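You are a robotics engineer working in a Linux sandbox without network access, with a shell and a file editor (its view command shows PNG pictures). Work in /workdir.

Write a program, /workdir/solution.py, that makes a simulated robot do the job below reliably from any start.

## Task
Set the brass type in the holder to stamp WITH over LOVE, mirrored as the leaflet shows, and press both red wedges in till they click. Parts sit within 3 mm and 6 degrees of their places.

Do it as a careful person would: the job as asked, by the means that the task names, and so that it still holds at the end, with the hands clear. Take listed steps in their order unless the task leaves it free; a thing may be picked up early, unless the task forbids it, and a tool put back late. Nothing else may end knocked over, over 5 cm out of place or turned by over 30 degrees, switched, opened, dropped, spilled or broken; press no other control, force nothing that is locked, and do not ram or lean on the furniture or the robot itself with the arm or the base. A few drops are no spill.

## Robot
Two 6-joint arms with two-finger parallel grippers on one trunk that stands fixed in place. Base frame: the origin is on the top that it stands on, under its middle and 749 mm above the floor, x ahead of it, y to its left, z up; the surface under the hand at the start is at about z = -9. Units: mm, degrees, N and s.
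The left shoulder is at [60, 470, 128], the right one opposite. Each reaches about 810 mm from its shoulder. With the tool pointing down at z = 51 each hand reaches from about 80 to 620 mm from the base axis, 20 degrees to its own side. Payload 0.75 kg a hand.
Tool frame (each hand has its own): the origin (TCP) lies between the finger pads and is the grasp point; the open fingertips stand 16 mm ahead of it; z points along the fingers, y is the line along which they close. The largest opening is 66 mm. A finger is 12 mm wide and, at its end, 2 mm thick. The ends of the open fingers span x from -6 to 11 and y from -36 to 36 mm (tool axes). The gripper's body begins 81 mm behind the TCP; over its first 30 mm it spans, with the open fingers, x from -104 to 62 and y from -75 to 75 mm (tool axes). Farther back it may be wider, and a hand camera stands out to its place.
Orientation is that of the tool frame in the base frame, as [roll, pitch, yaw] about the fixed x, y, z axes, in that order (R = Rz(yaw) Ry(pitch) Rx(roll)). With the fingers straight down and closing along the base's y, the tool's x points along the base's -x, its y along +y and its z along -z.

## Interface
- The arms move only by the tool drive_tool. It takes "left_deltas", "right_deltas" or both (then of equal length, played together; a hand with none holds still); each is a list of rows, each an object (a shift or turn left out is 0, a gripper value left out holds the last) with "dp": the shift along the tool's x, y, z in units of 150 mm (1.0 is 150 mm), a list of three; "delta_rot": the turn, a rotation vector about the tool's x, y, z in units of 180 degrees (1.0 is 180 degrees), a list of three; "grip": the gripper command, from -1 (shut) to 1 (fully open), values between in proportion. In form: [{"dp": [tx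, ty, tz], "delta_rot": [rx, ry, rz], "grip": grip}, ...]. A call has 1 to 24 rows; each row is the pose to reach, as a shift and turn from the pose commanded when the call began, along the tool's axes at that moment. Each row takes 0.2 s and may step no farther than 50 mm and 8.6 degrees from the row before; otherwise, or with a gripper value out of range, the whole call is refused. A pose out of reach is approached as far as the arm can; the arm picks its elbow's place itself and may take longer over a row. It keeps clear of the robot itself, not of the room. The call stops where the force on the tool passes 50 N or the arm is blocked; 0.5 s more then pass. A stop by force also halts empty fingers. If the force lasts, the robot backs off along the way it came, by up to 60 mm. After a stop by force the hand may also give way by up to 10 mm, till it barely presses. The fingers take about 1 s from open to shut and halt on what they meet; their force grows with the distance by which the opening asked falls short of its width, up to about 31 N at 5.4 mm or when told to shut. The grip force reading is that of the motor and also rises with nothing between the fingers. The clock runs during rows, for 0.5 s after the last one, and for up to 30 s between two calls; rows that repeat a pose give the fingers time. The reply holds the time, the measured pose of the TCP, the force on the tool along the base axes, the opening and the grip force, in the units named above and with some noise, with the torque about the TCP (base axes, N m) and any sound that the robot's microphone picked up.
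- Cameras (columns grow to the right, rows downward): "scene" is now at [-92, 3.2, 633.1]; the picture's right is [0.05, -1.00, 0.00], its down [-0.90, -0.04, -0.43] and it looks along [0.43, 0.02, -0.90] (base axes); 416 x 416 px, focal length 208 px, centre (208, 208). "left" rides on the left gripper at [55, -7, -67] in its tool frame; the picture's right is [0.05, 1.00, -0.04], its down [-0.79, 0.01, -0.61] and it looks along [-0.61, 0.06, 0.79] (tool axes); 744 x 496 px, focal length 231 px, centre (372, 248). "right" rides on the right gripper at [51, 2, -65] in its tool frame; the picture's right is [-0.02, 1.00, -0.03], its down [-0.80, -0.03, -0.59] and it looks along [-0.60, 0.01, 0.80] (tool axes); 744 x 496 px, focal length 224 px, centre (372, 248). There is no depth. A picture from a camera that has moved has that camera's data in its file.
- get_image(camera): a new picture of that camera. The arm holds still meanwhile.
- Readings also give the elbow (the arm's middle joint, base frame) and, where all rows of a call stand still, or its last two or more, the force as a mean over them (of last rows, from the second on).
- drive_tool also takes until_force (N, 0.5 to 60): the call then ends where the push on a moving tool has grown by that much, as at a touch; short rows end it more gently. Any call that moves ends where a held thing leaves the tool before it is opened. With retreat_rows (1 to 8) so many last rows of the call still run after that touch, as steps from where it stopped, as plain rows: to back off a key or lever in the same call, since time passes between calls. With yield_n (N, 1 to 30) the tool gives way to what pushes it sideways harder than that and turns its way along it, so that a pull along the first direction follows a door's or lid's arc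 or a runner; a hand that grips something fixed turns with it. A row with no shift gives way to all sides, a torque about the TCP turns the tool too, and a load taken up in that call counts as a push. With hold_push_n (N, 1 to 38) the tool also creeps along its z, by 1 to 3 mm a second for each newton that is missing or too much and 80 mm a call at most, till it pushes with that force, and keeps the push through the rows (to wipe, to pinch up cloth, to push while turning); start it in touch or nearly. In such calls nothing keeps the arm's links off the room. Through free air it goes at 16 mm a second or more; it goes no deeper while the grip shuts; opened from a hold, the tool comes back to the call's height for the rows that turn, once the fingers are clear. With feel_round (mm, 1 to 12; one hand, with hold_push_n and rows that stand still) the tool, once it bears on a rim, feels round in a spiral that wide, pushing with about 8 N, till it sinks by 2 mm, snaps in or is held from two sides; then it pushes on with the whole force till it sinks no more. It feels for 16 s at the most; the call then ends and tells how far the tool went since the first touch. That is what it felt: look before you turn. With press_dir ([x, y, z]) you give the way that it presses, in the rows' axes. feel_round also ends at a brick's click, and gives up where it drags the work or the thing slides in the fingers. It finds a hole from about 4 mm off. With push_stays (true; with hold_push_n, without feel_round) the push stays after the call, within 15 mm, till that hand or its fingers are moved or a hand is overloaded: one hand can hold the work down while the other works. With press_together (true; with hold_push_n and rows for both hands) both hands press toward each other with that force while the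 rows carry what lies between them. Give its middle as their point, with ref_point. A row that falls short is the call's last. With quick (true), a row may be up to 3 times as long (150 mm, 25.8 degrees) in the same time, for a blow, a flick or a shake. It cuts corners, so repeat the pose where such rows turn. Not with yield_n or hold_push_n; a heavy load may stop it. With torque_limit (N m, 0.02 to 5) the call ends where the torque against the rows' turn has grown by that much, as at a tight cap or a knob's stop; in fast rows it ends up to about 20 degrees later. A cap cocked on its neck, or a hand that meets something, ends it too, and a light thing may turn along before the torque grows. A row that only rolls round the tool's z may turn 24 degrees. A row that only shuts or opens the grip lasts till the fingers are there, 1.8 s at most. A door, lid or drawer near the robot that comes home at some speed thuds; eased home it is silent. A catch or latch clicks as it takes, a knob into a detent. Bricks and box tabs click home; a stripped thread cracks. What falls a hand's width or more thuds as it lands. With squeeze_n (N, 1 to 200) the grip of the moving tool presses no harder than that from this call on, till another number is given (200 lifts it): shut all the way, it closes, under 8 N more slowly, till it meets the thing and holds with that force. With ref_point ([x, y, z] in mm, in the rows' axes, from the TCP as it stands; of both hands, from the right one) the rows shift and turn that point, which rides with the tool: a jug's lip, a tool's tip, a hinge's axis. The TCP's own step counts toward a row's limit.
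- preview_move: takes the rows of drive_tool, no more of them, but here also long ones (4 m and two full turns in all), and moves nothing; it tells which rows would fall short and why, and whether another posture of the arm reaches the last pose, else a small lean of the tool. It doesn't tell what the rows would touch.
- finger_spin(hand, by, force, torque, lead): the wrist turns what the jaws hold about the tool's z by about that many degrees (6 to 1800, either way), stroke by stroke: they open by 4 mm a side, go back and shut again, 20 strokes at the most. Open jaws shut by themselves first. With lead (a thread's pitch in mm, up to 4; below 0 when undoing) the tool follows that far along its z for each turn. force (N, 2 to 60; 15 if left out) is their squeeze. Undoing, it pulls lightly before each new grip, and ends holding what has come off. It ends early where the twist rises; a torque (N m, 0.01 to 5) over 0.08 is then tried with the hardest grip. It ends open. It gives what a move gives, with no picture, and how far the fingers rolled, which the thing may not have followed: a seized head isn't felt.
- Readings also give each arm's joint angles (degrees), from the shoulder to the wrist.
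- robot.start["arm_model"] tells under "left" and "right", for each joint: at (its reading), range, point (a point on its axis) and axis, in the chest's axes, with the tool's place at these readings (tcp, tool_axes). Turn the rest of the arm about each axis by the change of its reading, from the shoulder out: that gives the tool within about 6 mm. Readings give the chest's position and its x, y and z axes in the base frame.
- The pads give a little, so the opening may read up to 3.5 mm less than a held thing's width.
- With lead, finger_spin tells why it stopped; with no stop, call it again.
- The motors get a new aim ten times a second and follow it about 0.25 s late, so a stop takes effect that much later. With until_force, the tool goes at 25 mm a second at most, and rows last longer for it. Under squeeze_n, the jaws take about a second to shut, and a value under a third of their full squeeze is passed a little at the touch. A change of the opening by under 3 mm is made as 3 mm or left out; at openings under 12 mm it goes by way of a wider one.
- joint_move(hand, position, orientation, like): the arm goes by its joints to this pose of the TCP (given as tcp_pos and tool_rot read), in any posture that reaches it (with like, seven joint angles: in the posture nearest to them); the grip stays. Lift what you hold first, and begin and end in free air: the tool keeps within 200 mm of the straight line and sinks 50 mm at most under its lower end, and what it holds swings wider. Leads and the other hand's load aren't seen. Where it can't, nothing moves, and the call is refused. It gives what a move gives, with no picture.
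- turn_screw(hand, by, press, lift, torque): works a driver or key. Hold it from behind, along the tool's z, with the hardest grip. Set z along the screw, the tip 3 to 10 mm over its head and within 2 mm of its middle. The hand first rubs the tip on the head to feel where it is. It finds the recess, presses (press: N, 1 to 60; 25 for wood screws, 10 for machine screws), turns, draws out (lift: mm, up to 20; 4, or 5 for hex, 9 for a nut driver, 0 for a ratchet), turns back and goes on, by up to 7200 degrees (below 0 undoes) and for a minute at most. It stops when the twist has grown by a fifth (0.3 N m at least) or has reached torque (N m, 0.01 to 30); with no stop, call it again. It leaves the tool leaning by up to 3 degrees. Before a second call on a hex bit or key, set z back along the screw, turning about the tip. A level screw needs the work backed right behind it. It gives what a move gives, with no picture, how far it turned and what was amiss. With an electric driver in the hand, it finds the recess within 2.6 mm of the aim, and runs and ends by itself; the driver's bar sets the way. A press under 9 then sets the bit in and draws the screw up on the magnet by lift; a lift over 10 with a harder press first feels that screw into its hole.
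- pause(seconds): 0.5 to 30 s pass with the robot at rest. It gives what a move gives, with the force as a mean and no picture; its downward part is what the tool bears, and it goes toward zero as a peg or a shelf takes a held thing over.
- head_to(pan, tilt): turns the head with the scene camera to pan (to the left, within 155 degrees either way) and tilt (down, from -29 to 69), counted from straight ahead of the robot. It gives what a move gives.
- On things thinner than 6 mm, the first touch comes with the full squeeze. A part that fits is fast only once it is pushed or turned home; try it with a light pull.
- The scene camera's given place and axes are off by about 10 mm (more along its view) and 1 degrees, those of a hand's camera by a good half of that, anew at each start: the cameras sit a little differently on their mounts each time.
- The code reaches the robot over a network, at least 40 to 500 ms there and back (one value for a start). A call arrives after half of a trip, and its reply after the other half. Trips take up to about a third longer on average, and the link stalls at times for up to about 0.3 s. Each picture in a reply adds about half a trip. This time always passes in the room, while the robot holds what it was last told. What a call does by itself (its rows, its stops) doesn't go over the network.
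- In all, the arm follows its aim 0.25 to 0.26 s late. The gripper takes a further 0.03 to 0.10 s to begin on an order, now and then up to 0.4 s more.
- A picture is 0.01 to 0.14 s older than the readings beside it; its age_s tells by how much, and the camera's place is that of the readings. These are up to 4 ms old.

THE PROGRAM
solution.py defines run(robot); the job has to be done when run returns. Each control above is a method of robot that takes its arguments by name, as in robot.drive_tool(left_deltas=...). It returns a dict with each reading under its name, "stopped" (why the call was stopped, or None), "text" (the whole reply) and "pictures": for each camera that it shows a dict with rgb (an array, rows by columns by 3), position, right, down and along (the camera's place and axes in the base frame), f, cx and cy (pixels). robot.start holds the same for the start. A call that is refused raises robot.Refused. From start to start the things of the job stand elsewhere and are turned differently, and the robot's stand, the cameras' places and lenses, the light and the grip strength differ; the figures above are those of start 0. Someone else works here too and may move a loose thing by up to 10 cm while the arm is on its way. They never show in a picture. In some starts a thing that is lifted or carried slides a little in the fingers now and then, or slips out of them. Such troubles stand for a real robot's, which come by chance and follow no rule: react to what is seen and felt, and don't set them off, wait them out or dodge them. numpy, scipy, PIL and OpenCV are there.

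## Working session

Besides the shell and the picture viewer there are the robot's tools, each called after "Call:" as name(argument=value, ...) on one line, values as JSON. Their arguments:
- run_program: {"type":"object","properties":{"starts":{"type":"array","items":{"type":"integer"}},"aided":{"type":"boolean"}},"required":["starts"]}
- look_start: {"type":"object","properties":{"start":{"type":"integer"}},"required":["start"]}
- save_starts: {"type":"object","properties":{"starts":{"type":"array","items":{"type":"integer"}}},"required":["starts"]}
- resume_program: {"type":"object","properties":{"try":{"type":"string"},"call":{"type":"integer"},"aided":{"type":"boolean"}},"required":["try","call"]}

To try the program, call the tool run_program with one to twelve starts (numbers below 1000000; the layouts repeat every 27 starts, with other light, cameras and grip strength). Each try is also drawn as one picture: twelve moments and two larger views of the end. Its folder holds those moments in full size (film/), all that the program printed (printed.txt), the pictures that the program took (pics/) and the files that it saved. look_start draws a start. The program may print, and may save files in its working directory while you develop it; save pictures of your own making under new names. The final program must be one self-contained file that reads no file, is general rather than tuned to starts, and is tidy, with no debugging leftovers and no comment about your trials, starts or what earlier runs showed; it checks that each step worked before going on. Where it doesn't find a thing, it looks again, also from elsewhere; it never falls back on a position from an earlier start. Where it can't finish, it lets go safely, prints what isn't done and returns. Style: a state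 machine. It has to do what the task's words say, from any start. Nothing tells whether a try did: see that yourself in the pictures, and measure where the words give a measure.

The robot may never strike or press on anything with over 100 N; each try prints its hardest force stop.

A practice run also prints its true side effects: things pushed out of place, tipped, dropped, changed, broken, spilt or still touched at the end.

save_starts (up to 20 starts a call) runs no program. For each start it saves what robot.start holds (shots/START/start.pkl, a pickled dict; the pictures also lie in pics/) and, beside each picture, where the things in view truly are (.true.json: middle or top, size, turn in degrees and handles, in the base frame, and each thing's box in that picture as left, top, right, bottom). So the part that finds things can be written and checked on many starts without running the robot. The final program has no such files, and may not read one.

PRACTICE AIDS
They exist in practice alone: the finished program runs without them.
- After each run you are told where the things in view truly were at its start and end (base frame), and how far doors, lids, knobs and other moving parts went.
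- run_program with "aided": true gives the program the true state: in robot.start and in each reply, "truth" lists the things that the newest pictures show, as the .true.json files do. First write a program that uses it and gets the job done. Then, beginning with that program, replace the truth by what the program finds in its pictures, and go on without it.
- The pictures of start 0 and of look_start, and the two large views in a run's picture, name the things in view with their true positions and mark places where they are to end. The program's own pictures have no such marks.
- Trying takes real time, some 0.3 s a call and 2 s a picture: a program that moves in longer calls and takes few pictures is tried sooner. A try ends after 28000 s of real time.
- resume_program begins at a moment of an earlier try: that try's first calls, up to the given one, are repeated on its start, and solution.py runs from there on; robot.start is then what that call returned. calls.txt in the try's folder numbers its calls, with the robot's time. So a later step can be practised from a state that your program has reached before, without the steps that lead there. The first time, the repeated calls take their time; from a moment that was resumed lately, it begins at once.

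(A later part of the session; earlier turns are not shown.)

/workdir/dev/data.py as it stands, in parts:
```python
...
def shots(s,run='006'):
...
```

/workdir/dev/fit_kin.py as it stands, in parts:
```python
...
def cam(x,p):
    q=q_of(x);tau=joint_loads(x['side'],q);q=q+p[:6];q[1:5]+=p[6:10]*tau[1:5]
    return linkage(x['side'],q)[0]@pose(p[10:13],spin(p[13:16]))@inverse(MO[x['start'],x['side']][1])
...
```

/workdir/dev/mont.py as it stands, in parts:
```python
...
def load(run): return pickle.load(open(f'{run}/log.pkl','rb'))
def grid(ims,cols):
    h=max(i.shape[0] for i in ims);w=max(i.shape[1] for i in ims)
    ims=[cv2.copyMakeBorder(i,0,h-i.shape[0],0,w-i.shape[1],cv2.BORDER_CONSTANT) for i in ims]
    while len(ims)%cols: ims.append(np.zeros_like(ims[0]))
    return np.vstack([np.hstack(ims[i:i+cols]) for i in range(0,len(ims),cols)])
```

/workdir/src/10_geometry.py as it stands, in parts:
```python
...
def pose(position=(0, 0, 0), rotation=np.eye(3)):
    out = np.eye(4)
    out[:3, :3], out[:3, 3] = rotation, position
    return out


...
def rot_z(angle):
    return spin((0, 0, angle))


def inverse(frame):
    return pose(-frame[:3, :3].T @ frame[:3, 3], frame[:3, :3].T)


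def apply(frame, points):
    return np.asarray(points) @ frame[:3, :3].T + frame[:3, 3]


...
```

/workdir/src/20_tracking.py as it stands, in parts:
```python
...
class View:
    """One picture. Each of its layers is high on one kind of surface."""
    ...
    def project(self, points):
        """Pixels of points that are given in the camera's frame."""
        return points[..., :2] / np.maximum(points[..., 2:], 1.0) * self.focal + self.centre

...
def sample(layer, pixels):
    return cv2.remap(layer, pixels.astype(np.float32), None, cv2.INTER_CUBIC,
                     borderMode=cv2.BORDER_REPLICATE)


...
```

```bash
cd /workdir && for f in dev/lib.py dev/data.py dev/mounts.py dev/fit_holder.py dev/fit_holder2.py dev/refine.py dev/fit_kin.py dev/scene0.py dev/mont.py; do echo "=== $f"; cat $f; done
```

```text
=== dev/lib.py
import glob,os
for _f in sorted(glob.glob('/workdir/src/*.py')):
    exec(compile(open(_f).read(),_f,'exec'))
from data import shots,STARTS,grid
import pickle
np.set_printoptions(precision=2,suppress=True,linewidth=200)
def draw(view,items,crop=None,z=2):
    im=cv2.resize(view.rgb.astype('u1')[...,::-1],None,fx=z,fy=z,interpolation=cv2.INTER_CUBIC)
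    for model,frame,scale,covers in items:
        P,N,Ly=model.visible(view,frame,scale,covers)
        if not len(P): continue
        u=view.project(P);g=find_edges(view,u,N,Ly,2)
        for p,e in zip(u,g):
            cv2.circle(im,tuple(np.round(((p+.5)*z-.5)*16).astype(int)),16,(0,255,0) if abs(e)<.8 else (0,0,255),-1,cv2.LINE_AA,4)
    if crop is not None:
        x,y,w,h=[int(v) for v in crop];im=cv2.copyMakeBorder(im,400*z,400*z,400*z,400*z,cv2.BORDER_CONSTANT)[(y+400)*z:(y+400+h)*z,(x+400)*z:(x+400+w)*z]
    return im[::-1,::-1].copy()
def read_pose(r,n): return pose(r[n+'_tcp_pos'],Rotation.from_euler('xyz',r[n+'_tool_rot'],degrees=True).as_matrix())
=== dev/data.py
import pickle,glob,numpy as np,cv2
from kin import *
from mont import grid
STARTS=[0,4,5,7,9,16,20,24]
def shots(s,run='006'):
    L=pickle.load(open(f'/workdir/runs/{run}_start{s}/log.pkl','rb'));out=[];last=None;truth={}
    for t,n,r,cp,cR in L:
        for x in r.get('truth') or []: truth[(x['name'],x['tilt'],x['centre'][1]>0)]=x
        if t in('move','start'): last=r;continue
        if t=='scene': continue
        p=r['pictures'][n]
        out.append(dict(tag=t,side=n,pic=p,read=last,cp=cp,cR=cR,C=np.c_[p['right'],p['down'],p['along']],c=np.array(p['position']),start=s,opening=last[n+'_opening']))
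    return out,list(truth.values())
def proj(sh,P):
    X=(np.atleast_2d(P)-sh['c'])@sh['C'];p=sh['pic'];return X[:,:2]/X[:,2:]*p['f']+[p['cx']-.5,p['cy']-.5]
=== dev/mounts.py
from lib import *
out={}
for s in STARTS:
    S,T=shots(s)
    for n in ('left','right'):
        H=[x for x in S if x['side']==n]
        Gs=[inverse(pose(x['c'],spin(spin_of(x['C']))))@read_pose(x['read'],n) for x in H]
        G=nudged(Gs[0],np.mean([difference(g,Gs[0]) for g in Gs],0))
        fr=[]
        for x in H[:2]+H[-8:]:
            v=View(x['pic']);o=x['opening'];sh=box(*[np.arange(-14,14.1,1.5)]*2,np.arange(-21,21.1,3))
            f=max((fit_model(v,finger_model(o),f,1,np.diag(spread(6,.4)**2),prior=G) for f in rough_poses(v,finger_model(o),G,1,[np.zeros(3)],sh,2)),key=lambda f:f.support)
            fr.append(np.r_[difference(f.frame,G),f.support])
        fr=np.array(fr);print(s,n,np.median(fr[:,:6],0)/spread(1,1),fr[:,:6].std(0)/spread(1,1),fr[:,6].min().round(2))
        out[s,n]=(G,nudged(G,np.median(fr[:,:6],0)))
pickle.dump(out,open('mounts.pkl','wb'))
=== dev/fit_holder.py
from lib import *
import time
exec(open('scene0.py').read())
MO=pickle.load(open('mounts.pkl','rb'))
names='a b c d e g A B A2 B2 z2 lx ly lz'.split()
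th=np.array([51.5,12.9,24,9,1.2,3,82,50,86,54,-1,105,12,-7.])
def holder(th,sp=4):
    a,b,c,d,e,g,A,B,A2,B2,z2,lx,ly,lz=th
    def bar(x0,x1,y0,y1,ex0=0,ex1=0,ey0=0,ey1=0):
        return Solid(np.r_[box((x0,x1),(y0,y1),(0,d-g)),box((x0+ex0,x1-ex1),(y0+ey0,y1-ey1),(d,))])
    M=Model([bar(-a-e,a+e,-c+b,c-b,ey0=e,ey1=e),bar(-a-e,a+e,c+b,B,ey0=e),bar(-a-e,a+e,-B,-c-b,ey1=e),bar(a,A,-B,B,ex0=e),bar(-A,-a,-B,B,ex1=e),Solid(box((-A2,A2),(-B2,B2),(-10,z2)))])
    def ring(r,layer,ns):
        for s,t,n in zip(r,np.roll(r,-1,0),ns):
            if n: M.add_edge(s,t,UP,layer,(norm(t-s)-3)/n,trim=1.5)
    for y in (c,-c):
        ring(rectangle(-a,a,y-b,y+b,0),BRIGHT,(25,10,25,10))
        ring(rectangle(-a-e,a+e,y-b-e,y+b+e,d)[::-1],BRIGHT,(25,10,25,10))
    ring(rectangle(-A,A,-B,B,d),BRIGHT,(30,20,30,20))
    ring(rectangle(-A2,A2,-B2,B2,z2),METAL,(30,20,30,20))
    ring(rectangle(A2+2,lx,-ly,ly,lz),METAL,(4,6,4,0));ring(rectangle(-lx,-A2-2,-ly,ly,lz),METAL,(4,0,4,6))
    return M
if __name__=='__main__':
    items=[]
    for s in STARTS:
        S,T=shots(s);h=rough(pickle.load(open(f'../shots/{s}/start.pkl','rb'))['pictures']['scene'])
        sc=np.mean([t['size'][1] for t in T if t['name'][7] in 'withlove' and 'letter' in t['name']])/25
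        for x in S:
            if x['tag']!='holder': continue
            v=View(x['pic']);G,Mo=MO[s,x['side']];v.pose=v.given@G@inverse(Mo);v.covers=finger_solids(Mo,x['opening'],1.5)
            fr=inverse(v.pose)@pose((*h,4),rot_z(-90*DEG));R=v.pose[:3,:3]
            M=holder(th);t0=time.time()
            c=rough_poses(v,M,fr,sc,[R.T@UP*a*DEG for a in range(-21,22,3)],box(*[np.arange(-40,40.1,2.5)]*2,np.arange(-24,25,8))@R,6,blur=2.5)
            F=[fit_model(v,M,f,sc,np.diag(spread(10,5)**2),(10,8,6,4,3,2,2)) for f in c];f=max(F,key=lambda f:f.support)
            items.append([x,sc,f.frame,f.support])
        print(s,sc,np.array([i[3] for i in items[-16:]]),round(time.time()-t0,2))
    pickle.dump([(i[0]['start'],i[1],i[2]) for i in items],open('hinit.pkl','wb'))
    ims=[]
    for x,sc,fr,_ in items[1::22]:
        v=View(x['pic']);v.covers=finger_solids(MO[x['start'],x['side']][1],x['opening'],1.5);ims.append(draw(v,[(holder(th),fr,sc,())],(150,0,444,330)))
    cv2.imwrite('../v/a.png',grid(ims,2))
=== dev/fit_holder2.py
from fit_holder import *
from refine import refine
init=pickle.load(open('hinit.pkl','rb'));print(names);res=[];out=[]
for s in STARTS:
    S,T=shots(s);items=[]
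    for x,i in zip([x for x in S if x['tag']=='holder'],[i for i in init if i[0]==s]):
        v=View(x['pic']);v.covers=finger_solids(MO[s,x['side']][1],x['opening'],1.5);items.append([v,i[1],i[2]])
    t,sup=refine(holder,th,items,[2],(5,5,4,3,3,2,2,2));print(s,items[0][1],t,sup.mean().round(2),sup.min().round(2));res.append(t)
    out+=[(s,i[1],i[2]) for i in items]
print(np.mean(res,0).round(2).tolist());pickle.dump(out,open('hfit.pkl','wb'))
=== dev/refine.py
from lib import *
def refine(build,th,items,fixed,reaches,prior=2.0,doubt=None):
    """items: [view, scale, frame]; refines shape parameters with free poses"""
    th=np.array(th,float);th0=th.copy();n=len(th)
    doubt=np.diag(spread(10,5)**2) if doubt is None else doubt
    for reach in reaches:
        M=build(th);dP=np.stack([(build(th+np.eye(n)[j]*1e-3).table[:,:3]-M.table[:,:3])/1e-3 for j in range(n)],-1)
        H=np.eye(n)/prior**2;g=(th0-th)/prior**2;sup=[]
        for j in fixed: H[j,j]+=1e9
        for it in items:
            v,sc,fr=it[:3]
            pr,db=(it[3],it[4]) if len(it)>3 else (fr,doubt)
            f=fit_model(v,M,fr,sc,db,(reach,reach),prior=pr);it[2]=fr=f.frame;sup.append(f.support)
            P,N,Ly=M.visible(v,fr,sc)
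            if len(P)<12: continue
            allP=apply(fr,M.table[:,:3]*sc);idx=np.flatnonzero(np.isin(allP[:,0]+7*allP[:,1],P[:,0]+7*P[:,1]))
            if len(idx)!=len(P): idx=np.array([np.argmin(norm(allP-p)) for p in P])
            e=find_edges(v,v.project(P),N,Ly,reach);ok=~np.isnan(e)
            J=np.c_[edge_slopes(v,P,N,fr[:3,3]),np.eye(5)[Ly]][ok];e=e[ok]
            Jt=np.einsum('ni,nij->nj',J[:,:3]@fr[:3,:3],dP[idx[ok]])*sc
            w=1/(1+(e/(reach/3))**2)/(.3*reach)**2
            K=np.diag(np.r_[np.zeros(6),[25]*5]);K[:6,:6]=np.linalg.inv(db)
            A=J.T@(J*w[:,None])+K;B=J.T@(Jt*w[:,None]);b=J.T@(w*e)+K[:,:6]@difference(pr,fr)
            H+=Jt.T@(Jt*w[:,None])-B.T@np.linalg.solve(A,B);g+=Jt.T@(w*e)-B.T@np.linalg.solve(A,b)
        th+=np.linalg.solve(H,g)
    return th,np.array(sup)
=== dev/fit_kin.py
from lib import *
from scipy.optimize import least_squares
MO=pickle.load(open('mounts.pkl','rb'));HF=pickle.load(open('hfit.pkl','rb'))
def q_of(x): return joints_for(x['side'],pose(x['c'],spin(spin_of(x['C'])))@MO[x['start'],x['side']][0])
SIG=np.r_[np.full(6,3*DEG),np.array([.1,.2,1,1])*DEG,[2,.5,2],np.full(3,.3*DEG)];NP=len(SIG)
def cam(x,p):
    q=q_of(x);tau=joint_loads(x['side'],q);q=q+p[:6];q[1:5]+=p[6:10]*tau[1:5]
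    return linkage(x['side'],q)[0]@pose(p[10:13],spin(p[13:16]))@inverse(MO[x['start'],x['side']][1])
if __name__=='__main__':
  out={}
  for s in STARTS:
    S,T=shots(s);H=list(zip([x for x in S if x['tag']=='holder'],[h for h in HF if h[0]==s]))
    def res(z):
        P={'left':z[5:5+NP],'right':z[5+NP:]};W=pose(z[:3],rot_z(z[3]));r=[]
        for x,(_,sc,fr) in H:
            r.append(difference(cam(x,P[x['side']])@pose(fr[:3,3]*z[4]/sc,fr[:3,:3]),W)/spread(.3,.15))
        return np.r_[np.concatenate(r),z[5:]/np.tile(SIG,2)]
    r=least_squares(res,np.r_[320,30,3,-90*DEG,1,np.zeros(2*NP)],x_scale='jac',loss='soft_l1',f_scale=3);z=r.x
    R=r.fun[:96].reshape(-1,6)*np.r_[[.3]*3,[.15]*3]
    tz=[t['foot_top_z'][0] for t in T if t['tilt']==90]
    print(s,z[:3],round(z[3]/DEG,1),'scale',round(z[4],3),H[0][1][1],'table',tz,'rms',R.std(0))
    for p in (z[5:5+NP],z[5+NP:]): print('    ',p[:6]/DEG,p[6:10]/DEG,p[10:13],p[13:]/DEG)
    out[s]=z
  pickle.dump(out,open('kin.pkl','wb'))
=== dev/scene0.py
def top_view(p,step=4.):
    X,Y=np.meshgrid(np.arange(-100,750,step),np.arange(-650,650,step),indexing='ij')
    W=np.stack([X,Y,0*X],-1)-p['position'];z=W@p['along']
    im=cv2.remap(p['rgb'].astype('f4'),(p['cx']+p['f']*(W@p['right'])/z-.5).astype('f4'),(p['cy']+p['f']*(W@p['down'])/z-.5).astype('f4'),cv2.INTER_LINEAR)
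    return X,Y,im
def rough(p):
    X,Y,im=top_view(p)
    zone=(X>150)&(X<480)&(abs(Y-20)<170)
    m=im.min(2);wh=im[zone&(m>np.percentile(m[zone],93))].mean(0)
    n=im/wh+.02;l=np.log(n)
    grey=(n.min(2)>.6)&(l[...,1]-l[...,0]<.1)&(l[...,0]-l[...,2]<.2)
    grey=cv2.morphologyEx(grey.astype('u1'),cv2.MORPH_CLOSE,np.ones((5,5),'u1'));grey=cv2.morphologyEx(grey,cv2.MORPH_OPEN,np.ones((11,11),'u1'))
    k,lab=cv2.connectedComponents(grey);best=None
    for i in range(1,k):
        s=lab==i;c=np.array([X[s].mean(),Y[s].mean()]);a=s.sum()*16
        if 12000<a<35000 and 150<c[0]<450 and abs(c[1])<200: best=c
    return best
=== dev/mont.py
import pickle,cv2,numpy as np,sys
def load(run): return pickle.load(open(f'{run}/log.pkl','rb'))
def grid(ims,cols):
    h=max(i.shape[0] for i in ims);w=max(i.shape[1] for i in ims)
    ims=[cv2.copyMakeBorder(i,0,h-i.shape[0],0,w-i.shape[1],cv2.BORDER_CONSTANT) for i in ims]
    while len(ims)%cols: ims.append(np.zeros_like(ims[0]))
    return np.vstack([np.hstack(ims[i:i+cols]) for i in range(0,len(ims),cols)])
```

```bash
cd /workdir && cat solution.py; cat shots/0/pics/000_scene.true.json | head -c 2500; ls shots/0 shots/0/pics
```

```text
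import numpy as np, cv2, pickle, time
from scipy.spatial.transform import Rotation as Rot
def rpy(a): return Rot.from_euler('xyz',a,degrees=True).as_matrix()
def Rz(a): return Rot.from_euler('z',a,degrees=True).as_matrix()
def Ry(a): return Rot.from_euler('y',a,degrees=True).as_matrix()
def Rx(a): return Rot.from_euler('x',a,degrees=True).as_matrix()
DOWN=np.diag([-1.,1,-1])
def ori(yaw,pitch=0): return Rz(yaw)@DOWN@Ry(pitch)
LOG=[]
class Arm:
    def __init__(s,robot,name):
        s.r=robot;s.n=name;s.upd(robot.start);s.cp=s.p.copy();s.cR=s.R.copy()
    def upd(s,r):
        s.last=r;s.p=np.array(r[s.n+'_tcp_pos']);s.R=rpy(r[s.n+'_tool_rot'])
    def show(s,tag=''):
        r=s.last
        print(tag,s.n,'t',r['time'],'p',s.p,'err',np.round(s.p-s.cp,1),np.round(Rot.from_matrix(s.R@s.cR.T).as_rotvec(degrees=True),1),'F',r[s.n+'_force'],'op',r[s.n+'_opening'],r[s.n+'_gripper_force'],'q',r[s.n+'_joint angles'],r['stopped'],list(r.get('pictures',{})))
    def go(s,p=None,R=None,grip=None,step=40,rstep=8,hold=0,**kw):
        p=s.cp if p is None else np.array(p,float);R=s.cR if R is None else R
        rv=Rot.from_matrix(s.cR.T@R).as_rotvec()
        n=int(max(1,np.ceil(np.linalg.norm(p-s.cp)/step),np.ceil(np.degrees(np.linalg.norm(rv))/rstep)))
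        poses=[(s.cp+(p-s.cp)*k/n,s.cR@Rot.from_rotvec(rv*k/n).as_matrix()) for k in range(1,n+1)]
        poses+=poses[-1:]*hold
        while poses:
            ch,poses=poses[:24],poses[24:]
            rows=[]
            for q,Q in ch:
                row={'dp':list(s.cR.T@(q-s.cp)/150),'delta_rot':list(Rot.from_matrix(s.cR.T@Q).as_rotvec()/np.pi)}
                if grip is not None: row['grip']=grip/33-1
                rows.append(row)
            r=s.r.drive_tool(**{s.n+'_deltas':rows},**kw)
            s.cp,s.cR=ch[-1];s.upd(r)
            if r['stopped']: break
        s.show('go');return r
    def pic(s,tag,cam=None):
        r=s.r.get_image(camera=cam or s.n)
        LOG.append((tag,s.n,r,s.cp.copy(),s.cR.copy()))
        return r
def save(): pickle.dump(LOG,open('log.pkl','wb'))
import numpy as np
from scipy.spatial.transform import Rotation as Rot
def rpy(a): return Rot.from_euler('xyz',a,degrees=True).as_matrix()
def rz(a): c,s=np.cos(a),np.sin(a);return np.array([[c,-s,0],[s,c,0],[0,0,1]])
def ry(a): c,s=np.cos(a),np.sin(a);return np.array([[c,0,s],[0,1,0],[-s,0,c]])
def rx(a): c,s=np.cos(a),np.sin(a);return np.array([[1,0,0],[0,c,-s],[0,s,c]])
SH={'left':np.array([60,470,128.]),'right':np.array([60,-470,128.])}
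L1=np.hypot(300,59.55);A1=np.arctan2(59.55,300);L2=300.;L3=199.7
def fk(side,q):
    R=rz(q[0]);p=SH[side]+R@ry(q[1]+A1)@[0,0,L1]
    R=R@ry(q[1]+q[2]);p=p+R@[0,0,L2]
    R=R@rz(q[3])@ry(q[4])@rz(q[5])
    return p+R@[0,0,L3],R
def ik(side,p,R):
    w=p-R[:,2]*L3-SH[side];q0=np.arctan2(w[1],w[0]);r=np.hypot(w[0],w[1]);d=np.linalg.norm(w)
    b=np.arccos(np.clip((d*d-L1*L1-L2*L2)/(2*L1*L2),-1,1))
    u=np.arctan2(r,w[2])-np.arctan2(L2*np.sin(b),L1+L2*np.cos(b))
    M=(rz(q0)@ry(u+b)).T@R
    return np.array([q0,u-A1,b+A1,np.arctan2(M[1,2],M[0,2]),np.arccos(np.clip(M[2,2],-1,1)),np.arctan2(M[2,1],-M[2,0])])
def top_view(p,step=4.):
    X,Y=np.meshgrid(np.arange(-100,750,step),np.arange(-650,650,step),indexing='ij')
    W=np.stack([X,Y,0*X],-1)-p['position'];z=W@p['along']
    im=cv2.remap(p['rgb'].astype('f4'),(p['cx']+p['f']*(W@p['right'])/z-.5).astype('f4'),(p['cy']+p['f']*(W@p['down'])/z-.5).astype('f4'),cv2.INTER_LINEAR)
    return X,Y,im
def rough(p):
    X,Y,im=top_view(p)
    zone=(X>150)&(X<480)&(abs(Y-20)<170)
    m=im.min(2);wh=im[zone&(m>np.percentile(m[zone],93))].mean(0)
    n=im/wh+.02;l=np.log(n)
    grey=(n.min(2)>.6)&(l[...,1]-l[...,0]<.1)&(l[...,0]-l[...,2]<.2)
    grey=cv2.morphologyEx(grey.astype('u1'),cv2.MORPH_CLOSE,np.ones((5,5),'u1'));grey=cv2.morphologyEx(grey,cv2.MORPH_OPEN,np.ones((11,11),'u1'))
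    k,lab=cv2.connectedComponents(grey);best=None
    for i in range(1,k):
        s=lab==i;c=np.array([X[s].mean(),Y[s].mean()]);a=s.sum()*16
        if 12000<a<35000 and 150<c[0]<450 and abs(c[1])<200: best=c
    return best
def show(s,tag=''):
    LOG.append(('move',s.n,s.last,s.cp.copy(),s.cR.copy()))
Arm.show=show
def run(robot):
    A={n:Arm(robot,n) for n in ('left','right')}
    LOG.append(('start','',robot.start,None,None))
    rng=np.random.default_rng(int(robot.start['left_tcp_pos'][0]*10))
    h=rough(robot.start['pictures']['scene'])
    T={(t['name'],tuple(t['centre'])):t for t in robot.start['truth']}.values()
    def goto(a,p,yaw,pitch,grip=None):
        y0=getattr(a,'yaw',0)
        if abs(yaw-y0)>150: a.go((a.cp+p)/2,ori((yaw+y0)/2,pitch))
        a.go(p,ori(yaw,pitch),grip=grip,hold=2);a.yaw=yaw
    for n,sg in (('left',1),('right',-1)):
        goto(A[n],np.array([280,sg*330,260]),0,0)
    for n,sg in (('left',1),('right',-1)):
        a=A[n]
        P=[t for t in T if ('letter' in t['name'] or 'wedge' in t['name']) and t['centre'][1]*sg>0]
        c=np.mean([t['centre'] for t in P if t['tilt']==0],0)
        goto(a,c+[10,0,150],0,12,66);a.pic('survey')
        goto(a,c+[0,0,110],0,30,50);a.pic('survey')
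        for t in P:
            p=np.array(t['centre']);az=np.degrees(np.arctan2(p[1]-sg*470,p[0]-60))
            yaw=(t['yaw']-az+90)%180-90+az
            goto(a,p+[0,0,48],yaw,rng.uniform(0,25),rng.choice([66,50,40]));a.pic(t['name'])
        a.go(a.cp+[0,0,30])
        for dx,dy,z,yaw,pit,g in ((0,20,110,0,10,66),(0,10,60,0,15,40),(-10,20,60,-45,0,26),(20,0,55,-90,-10,26),(-25,30,50,-90,0,66),(0,30,60,45,10,50),(20,0,55,90,15,26),(-25,30,50,90,0,66)):
            goto(a,np.array([h[0]+dx,h[1]+sg*dy,z]),sg*yaw,pit,g);a.pic('holder')
        a.go(a.cp+[0,sg*30,50])
        goto(a,np.array([280,sg*330,260]),0,0)
    a.pic('scene','scene')
    save()
{"time_s": 0.0, "things": [{"name": "letter w type", "centre": [339.0, 341.0, 8.0], "size": [31.0, 26.0, 24.0], "yaw": 14.0, "tilt": 0, "foot_top_z": [-4.0, 20.0], "box": [112, 166, 122, 178]}, {"name": "letter i type", "centre": [338.0, -258.0, 8.0], "size": [12.0, 26.0, 24.0], "yaw": -118.0, "tilt": 0, "foot_top_z": [-4.0, 20.0], "box": [281, 175, 289, 185]}, {"name": "letter t type", "centre": [250.0, 419.0, 8.0], "size": [21.0, 26.0, 24.0], "yaw": 175.0, "tilt": 0, "foot_top_z": [-4.0, 20.0], "box": [81, 188, 94, 197]}, {"name": "letter h type", "centre": [248.0, -228.0, 8.0], "size": [24.0, 26.0, 24.0], "yaw": 98.0, "tilt": 0, "foot_top_z": [-4.0, 20.0], "box": [274, 197, 285, 207]}, {"name": "letter l type", "centre": [269.0, -291.0, 8.0], "size": [20.0, 26.0, 24.0], "yaw": 153.0, "tilt": 0, "foot_top_z": [-4.0, 20.0], "box": [292, 193, 303, 203]}, {"name": "letter o type", "centre": [269.0, -361.0, 8.0], "size": [23.0, 26.0, 24.0], "yaw": -166.0, "tilt": 0, "foot_top_z": [-4.0, 20.0], "box": [312, 194, 324, 204]}, {"name": "letter v type", "centre": [233.0, 279.0, 8.0], "size": [27.0, 26.0, 24.0], "yaw": 35.0, "tilt":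 0, "foot_top_z": [-4.0, 20.0], "box": [122, 193, 133, 205]}, {"name": "letter e type", "centre": [373.0, -330.0, 8.0], "size": [18.0, 26.0, 24.0], "yaw": -100.0, "tilt": 0, "foot_top_z": [-4.0, 20.0], "box": [300, 168, 308, 178]}, {"name": "locking wedge", "centre": [443.0, 82.0, -1.0], "size": [17.0, 26.0, 22.0], "yaw": -25.0, "tilt": 90, "foot_top_z": [-9.0, 8.0], "box": [187, 150, 196, 159]}, {"name": "locking wedge", "centre": [341.0, 411.0, 7.0], "size": [17.0, 26.0, 22.0], "yaw": -95.0, "tilt": 0, "foot_top_z": [-4.0, 18.0], "box": [93, 165, 102, 175]}, {"name": "glue remover bottle", "centre": [502.0, 401.0, 104.0], "size": [99.0, 52.0, 225.0], "yaw": 125.0, "tilt": 0, "foot_top_z": [-9.0, 216.0], "box": [72, 84, 121, 146]}, {"name": "letter n type", "centre": [315.0, 266.0, 7.0], "size": [22.0, 26.0, 22.0], "yaw": -93.0, "tilt": 0, "foot_top_z": [-4.0, 18.0], "box": [132, 174, 141, 183]}, {"name": "wooden type tray", "centre": [270.0, 342.0, -5.0], "size": [242.0, 217.0, 8.0], "yaw": -93.0, "tilt": 0, "foot_top_z": [-9.0, 0.0], "box": [67, 161, 154, 223]}, {"name": "wooden type tray", "centre": [311.0, -278.0, -5.0], "size": [242.0, 217.0, 8.0], "yaw": -80.0, "tilt": 0, "foot_top_z": [-9.0, 0.0], "box": [251, 161, 335, 221]}, {"name": "letter a type", "centre": [222.0, 344.0, 7.0], "size": [28.0, 26.0, 23.0], "yaw": -93.0, "tilshots/0:
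pics
start.pkl

shots/0/pics:
000_left.json
000_left.png
000_left.true.json
000_right.json
000_right.png
000_right.true.json
000_scene.json
000_scene.png
000_scene.true.json
```

View /workdir/start0/pics/000_scene.png

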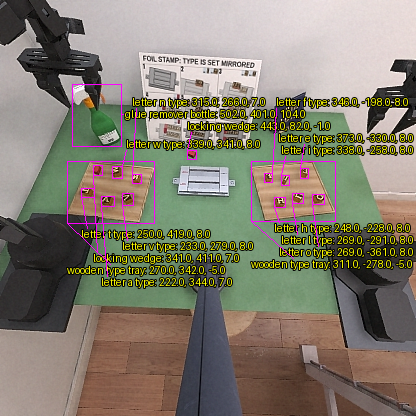

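```bash
cd /workdir/dev && cat > t1.py <<'E'
from lib import *
ims=[]
S,T=shots(0)
print([(i,x['tag'],x['side']) for i,x in enumerate(S)])
for i in (0,1,2,5):
    ims.append(S[i]['pic']['rgb'][::-1,::-1,::-1])
cv2.imwrite('../v/a.png',grid(ims,2))
E
python3 t1.py
```

```text
[(0, 'survey', 'left'), (1, 'survey', 'left'), (2, 'letter w type', 'left'), (3, 'letter t type', 'left'), (4, 'letter v type', 'left'), (5, 'locking wedge', 'left'), (6, 'locking wedge', 'left'), (7, 'letter n type', 'left'), (8, 'letter a type', 'left'), (9, 'holder', 'left'), (10, 'holder', 'left'), (11, 'holder', 'left'), (12, 'holder', 'left'), (13, 'holder', 'left'), (14, 'holder', 'left'), (15, 'holder', 'left'), (16, 'holder', 'left'), (17, 'survey', 'right'), (18, 'survey', 'right'), (19, 'letter i type', 'right'), (20, 'letter h type', 'right'), (21, 'letter l type', 'right'), (22, 'letter o type', 'right'), (23, 'letter e type', 'right'), (24, 'letter f type', 'right'), (25, 'holder', 'right'), (26, 'holder', 'right'), (27, 'holder', 'right'), (28, 'holder', 'right'), (29, 'holder', 'right'), (30, 'holder', 'right'), (31, 'holder', 'right'), (32, 'holder', 'right')]
```

View /workdir/v/a.png

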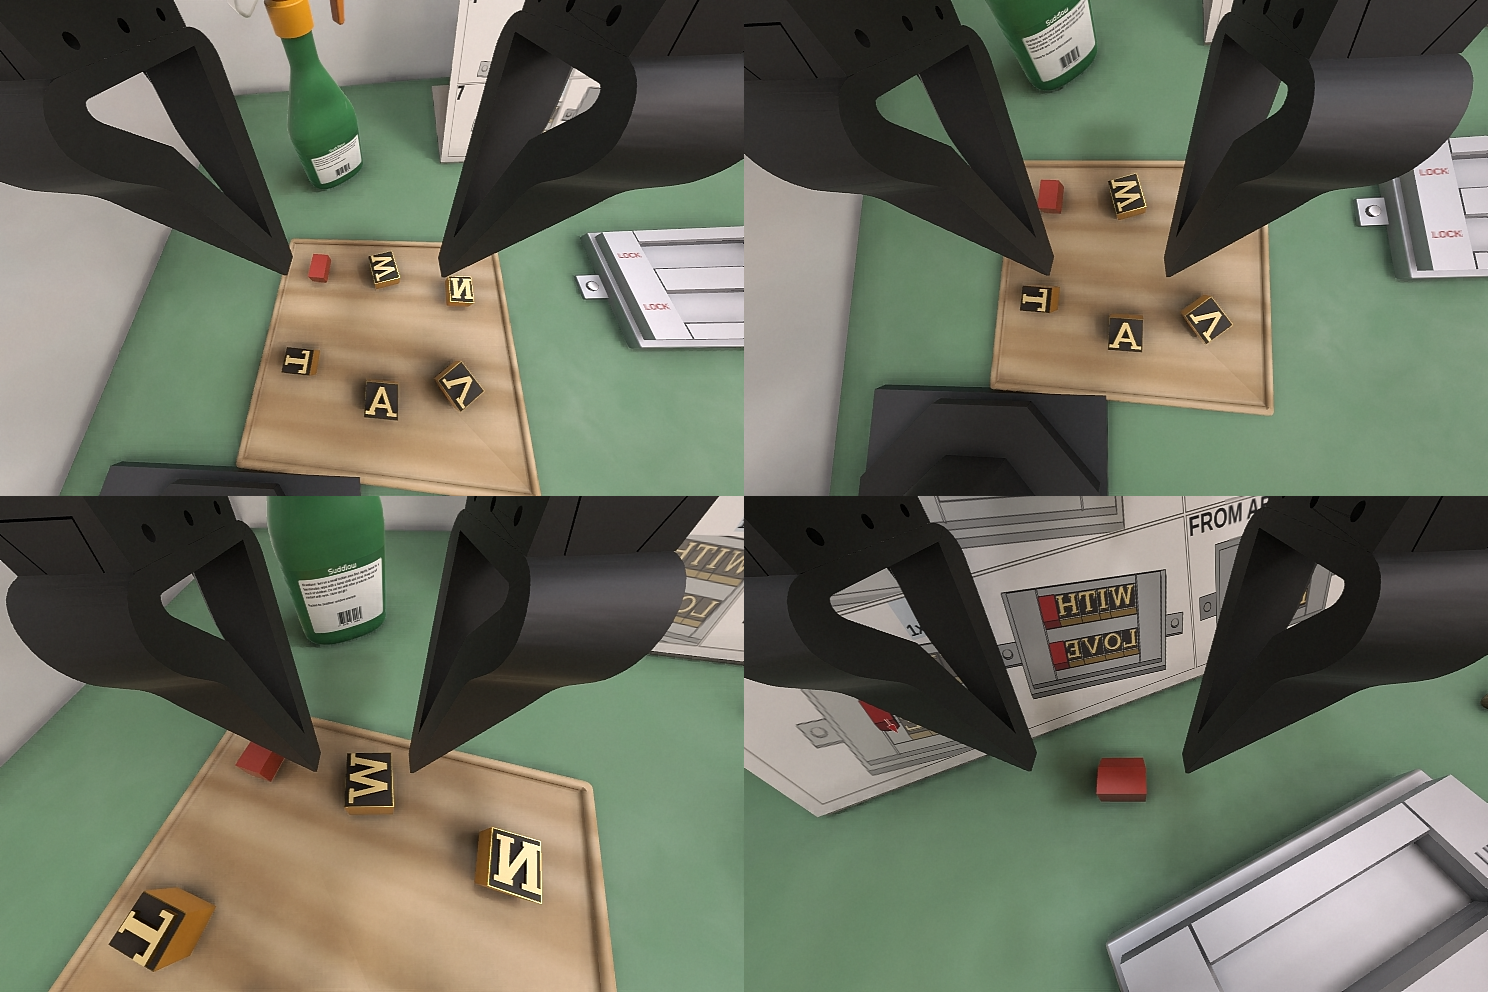

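```bash
cd /workdir/dev && cat > glyph1.py <<'E'
from fit_kin import *
K=pickle.load(open('kin.pkl','rb'))
def camof(x):
    z=K[x['start']];return cam(x,z[5:5+NP] if x['side']=='left' else z[5+NP:])
ims={}
for s in STARTS:
    S,T=shots(s)
    for x in S:
        if x['tag']=='holder': continue
        v=View(x['pic']);v.pose=camof(x)
        for t in T:
            if t['name']!=x['tag'] or 'letter' not in t['name']: continue
            c=np.array(t['centre'],float);c[2]=t['foot_top_z'][1]
            g=np.arange(-32,32,.4);X,Y=np.meshgrid(g,-g)
            P=apply(inverse(v.pose)@pose(c,rot_z(t['yaw']*DEG)),np.stack([X,Y,0*X],-1))
            ims.setdefault(t['name'][7],[]).append(sample(v.rgb,v.project(P)).clip(0,255).astype('u1')[...,::-1])
print({k:len(v) for k,v in ims.items()})
cv2.imwrite('../v/a.png',grid([ (ims[k]+[ims[k][0]*0]*8)[i] for i in range(4) for k in 'withlovenaf'],11))
E
python3 glyph1.py
```

```text
{'w': 8, 't': 8, 'v': 8, 'n': 8, 'a': 8, 'i': 8, 'h': 8, 'l': 8, 'o': 8, 'e': 8, 'f': 6}
```

View /workdir/v/a.png

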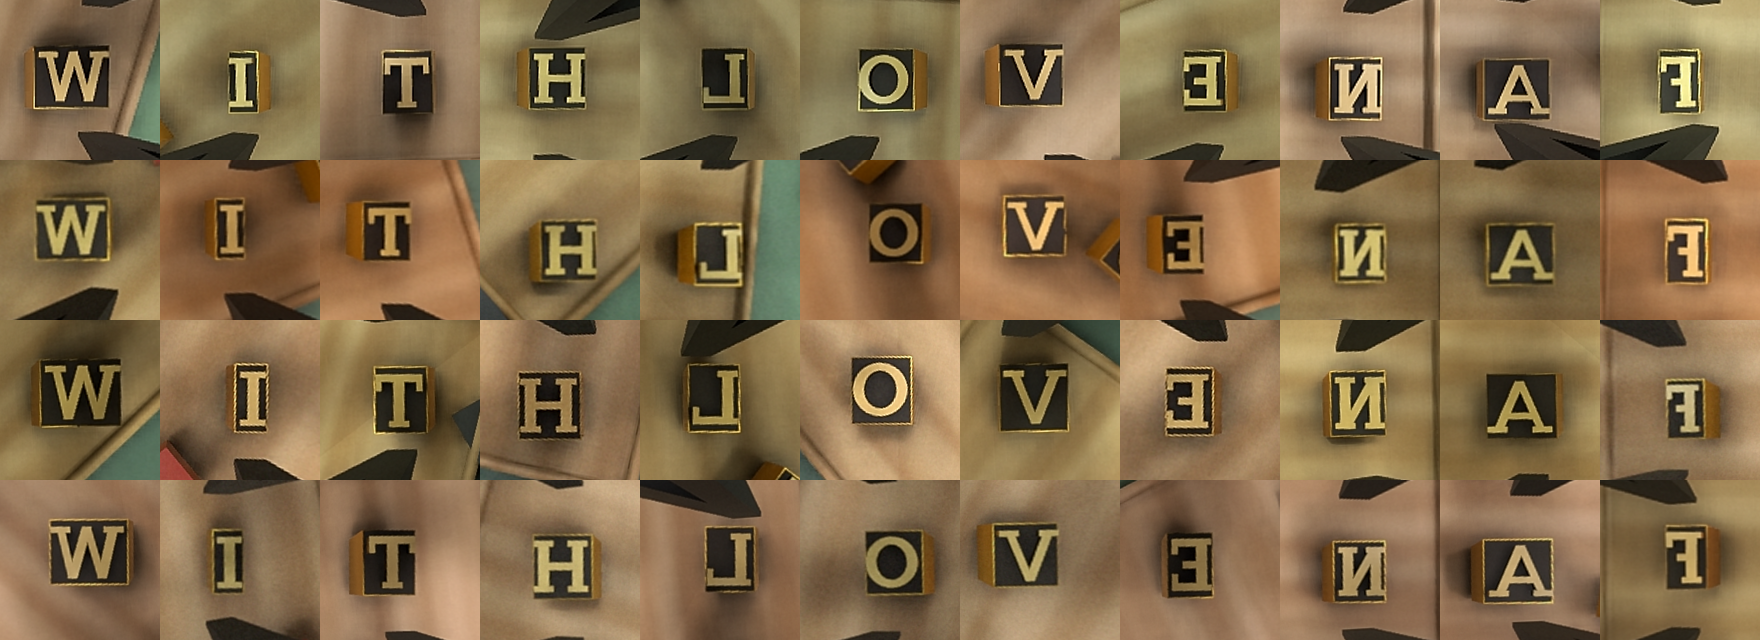

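```bash
cd /workdir/dev && cat > glyph2.py <<'E'
from fit_kin import *
K=pickle.load(open('kin.pkl','rb'))
def camof(x):
    z=K[x['start']];return cam(x,z[5:5+NP] if x['side']=='left' else z[5+NP:])
ims={}
for s in STARTS:
    S,T=shots(s)
    sc=np.mean([t['size'][1] for t in T if t['name'][7] in 'withlove' and 'letter' in t['name']])/25
    for x in S:
        if x['tag']=='holder': continue
        v=View(x['pic']);v.pose=camof(x)
        for t in T:
            if t['name']!=x['tag'] or 'letter' not in t['name']: continue
            c=np.array(t['centre'],float);c[2]=t['foot_top_z'][1]
            g=np.arange(-32,32,.2)*t['size'][1]/25;X,Y=np.meshgrid(g,-g)
            P=apply(inverse(v.pose)@pose(c,rot_z(t['yaw']*DEG)),np.stack([X,Y,0*X],-1))
            ims.setdefault(t['name'][7],[]).append(sample(v.rgb,v.project(P))[...,:2].mean(2).astype('f4'))
out=[];AV={}
for k in 'withlovenaf':
    L=ims[k];ref=L[0]
    d=cv2.GaussianBlur((ref<60).astype('f4'),(0,0),1)>.5;d[:70]=0;d[-60:]=0;d[:,:40]=0;d[:,-40:]=0
    ys,xs=np.nonzero(d);cx,cy=(np.percentile(xs,1)+np.percentile(xs,99))/2,(np.percentile(ys,1)+np.percentile(ys,99))/2
    ref=cv2.getRectSubPix(ref,(170,150),(cx,cy));w=dict(zip('withlovenaf',(30,12,20,23,19,22.5,25.5,17.5,22,27,17)))[k]
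    x0=int(85-w/2*5+4);
    for it in range(2):
        tm=ref[20:-20,x0:170-x0].copy();acc=[]
        for im in L:
            r=cv2.matchTemplate(im,tm,cv2.TM_CCOEFF_NORMED);_,m,_,(px,py)=cv2.minMaxLoc(r)
            W=np.array([[1,0,px],[0,1,py]],'f4')
            try: cc,W=cv2.findTransformECC(tm,im,W,cv2.MOTION_AFFINE,(3,100,1e-6),None,3)
            except: continue
            acc.append((im,np.r_[W,[[0,0,1]]]))
        A=np.mean([a[1][:2,:2] for a in acc],0);C=np.eye(3);C[:2,:2]=np.linalg.inv(A);mid=np.array([85-x0,55.]);C[:2,2]=mid-C[:2,:2]@[85,75]
        ref=np.mean([cv2.warpAffine(im,(W@C)[:2],(170,150),flags=cv2.INTER_CUBIC|cv2.WARP_INVERSE_MAP) for im,W in acc],0).astype('f4')
    AV[k]=ref
    o=cv2.cvtColor(cv2.resize(ref,None,fx=2.4,fy=2.4,interpolation=cv2.INTER_CUBIC).clip(0,255).astype('u1'),cv2.COLOR_GRAY2BGR)
    for gx in range(-15,16,5):
        for gy in range(-15,16,5): cv2.circle(o,(204+gx*12,180+gy*12),1,(0,0,255),-1)
    out.append(o)
pickle.dump(AV,open('glyphavg.pkl','wb'))
cv2.imwrite('../v/a.png',grid(out,4))
E
python3 glyph2.py
```

```text
(no output)
```

View /workdir/v/a.png

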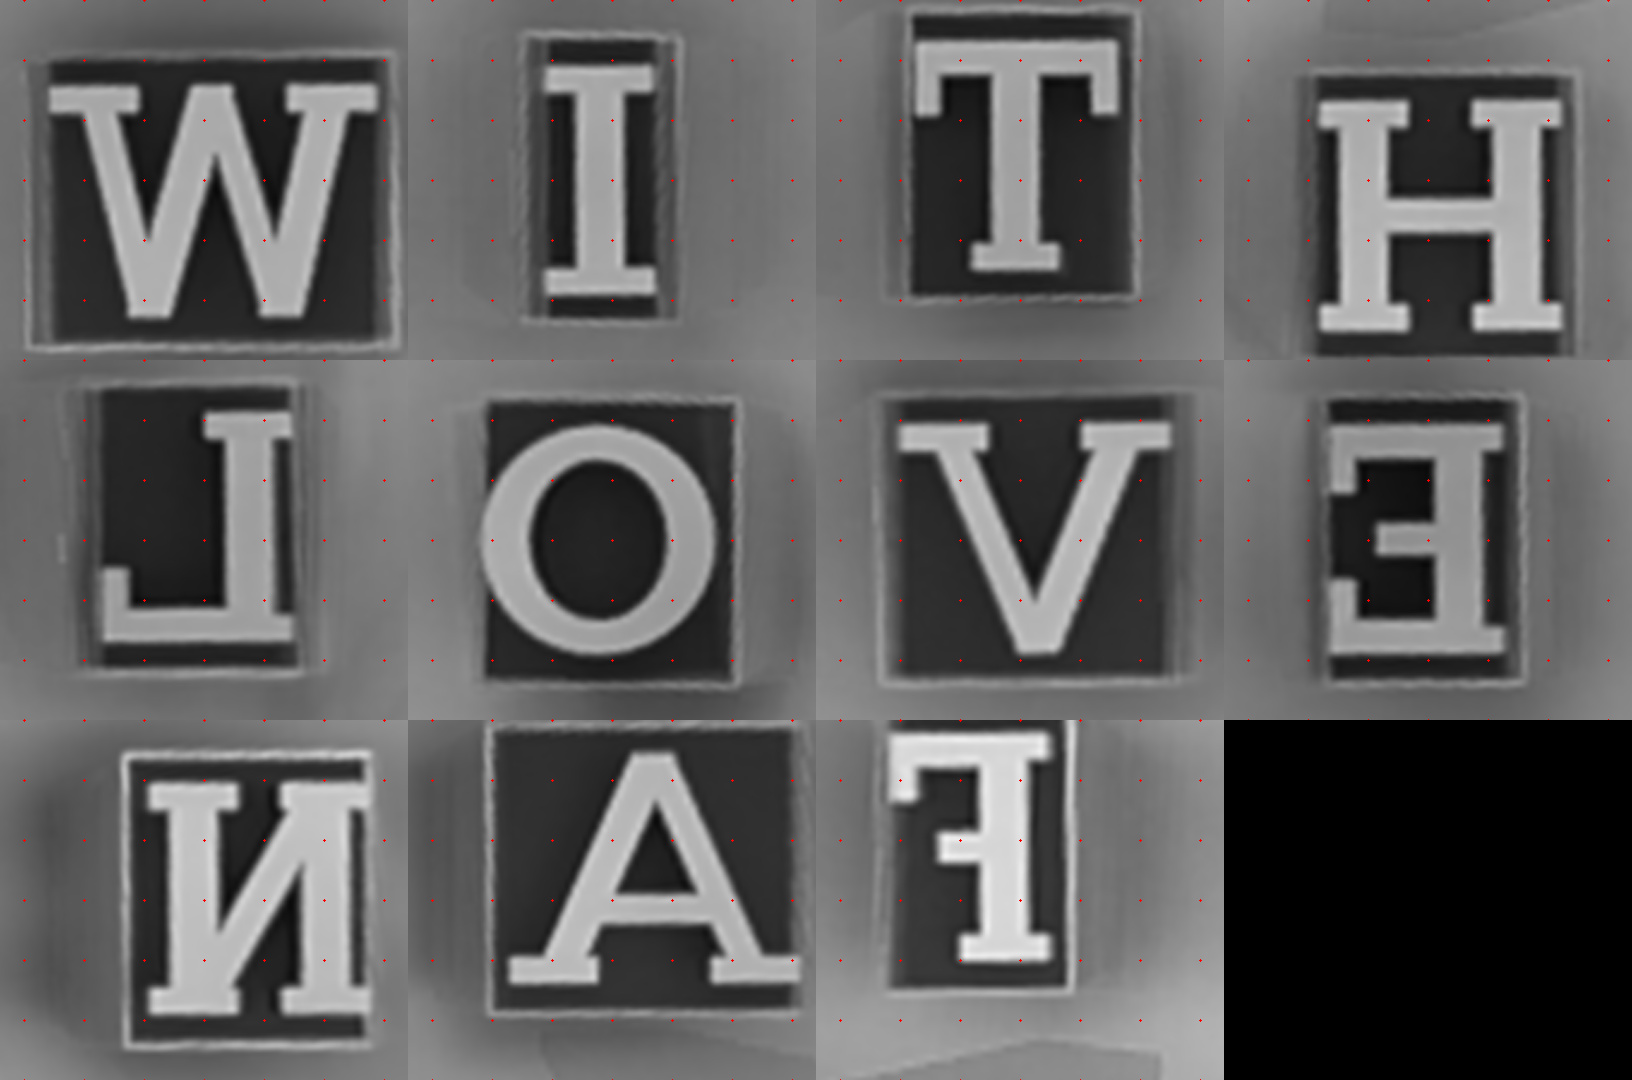

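```bash
cd /workdir/dev && cat > dims.py <<'E'
import json,glob,numpy as np
from scipy.optimize import least_squares,linprog
keys=list('withlove')+['dy','dz','kx','ky','kz'];obs=[]
for s in range(40):
    seen=set()
    for f in glob.glob(f'../shots/{s}/pics/*.true.json'):
        for t in json.load(open(f))['things']:
            n=t['name']
            if n.startswith('letter') and n[7] in 'withlove': o=[(n[7],t['size'][0]),('dy',t['size'][1]),('dz',t['size'][2])]
            elif 'wedge' in n: o=list(zip(('kx','ky','kz'),t['size']))
            else: continue
            seen|=set(o)
    obs+=[(s,keys.index(k),v) for k,v in seen]
# log-domain LP for bounds on each dimension
n=40+len(keys);A=[];b=[]
for s,k,v in obs:
    r=np.zeros(n);r[s]=1;r[40+k]=1;A+=[r,-r];b+=[np.log(v+.51),-np.log(v-.51)]
E=np.zeros((1,n));E[0,48]=1
for j in list(range(40,n))+[0,4,5,7,9,16,20,24]:
    c=np.eye(n)[j];lo=linprog(c,A,b,E,[np.log(25)],bounds=(None,None));hi=linprog(-c,A,b,E,[np.log(25)],bounds=(None,None))
    print(keys[j-40] if j>=40 else j,lo.status,None if lo.status else (round(np.exp(lo.fun),3),round(np.exp(-hi.fun),3)))
o=np.array(obs);r=least_squares(lambda z:np.r_[z[o[:,0].astype(int)]*z[40+o[:,1].astype(int)]-o[:,2],100*(z[48]-25)],np.r_[np.ones(40),np.full(len(keys),20)])
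print(dict(zip(keys,r.x[40:].round(2))),np.abs(r.fun).max(),r.x[:40].round(3))
E
python3 dims.py
```

```text
w 0 (np.float64(29.88), np.float64(30.125))
i 0 (np.float64(11.844), np.float64(12.17))
t 0 (np.float64(19.88), np.float64(20.264))
h 0 (np.float64(22.94), np.float64(23.131))
l 0 (np.float64(18.86), np.float64(19.276))
o 0 (np.float64(22.275), np.float64(22.744))
v 0 (np.float64(25.12), np.float64(25.916))
e 0 (np.float64(17.437), np.float64(17.771))
dy 0 (np.float64(25.0), np.float64(25.0))
dz 0 (np.float64(23.095), np.float64(23.732))
kx 0 (np.float64(15.8), np.float64(16.193))
ky 0 (np.float64(24.797), np.float64(25.204))
kz 0 (np.float64(21.327), np.float64(21.828))
0 0 (np.float64(1.022), np.float64(1.055))
4 0 (np.float64(0.989), np.float64(1.018))
5 0 (np.float64(1.06), np.float64(1.082))
7 0 (np.float64(1.06), np.float64(1.088))
9 0 (np.float64(0.929), np.float64(0.94))
16 0 (np.float64(1.026), np.float64(1.055))
20 0 (np.float64(1.033), np.float64(1.055))
24 0 (np.float64(1.022), np.float64(1.055))
{'w': np.float64(29.95), 'i': np.float64(12.08), 't': np.float64(20.07), 'h': np.float64(23.09), 'l': np.float64(19.05), 'o': np.float64(22.52), 'v': np.float64(25.67), 'e': np.float64(17.6), 'dy': np.float64(25.0), 'dz': np.float64(23.36), 'kx': np.float64(16.11), 'ky': np.float64(25.0), 'kz': np.float64(21.56)} 0.6973822388613264 [1.036 1.045 0.977 1.007 1.003 1.068 0.943 1.071 1.038 0.933 1.012 1.056
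 0.967 1.064 1.003 0.943 1.038 1.068 1.038 0.985 1.045 1.03  0.99  0.929
 1.036 0.951 0.97  1.036 1.045 0.977 1.007 1.003 1.068 0.943 1.071 1.038
 0.933 1.012 1.056 0.967]
```

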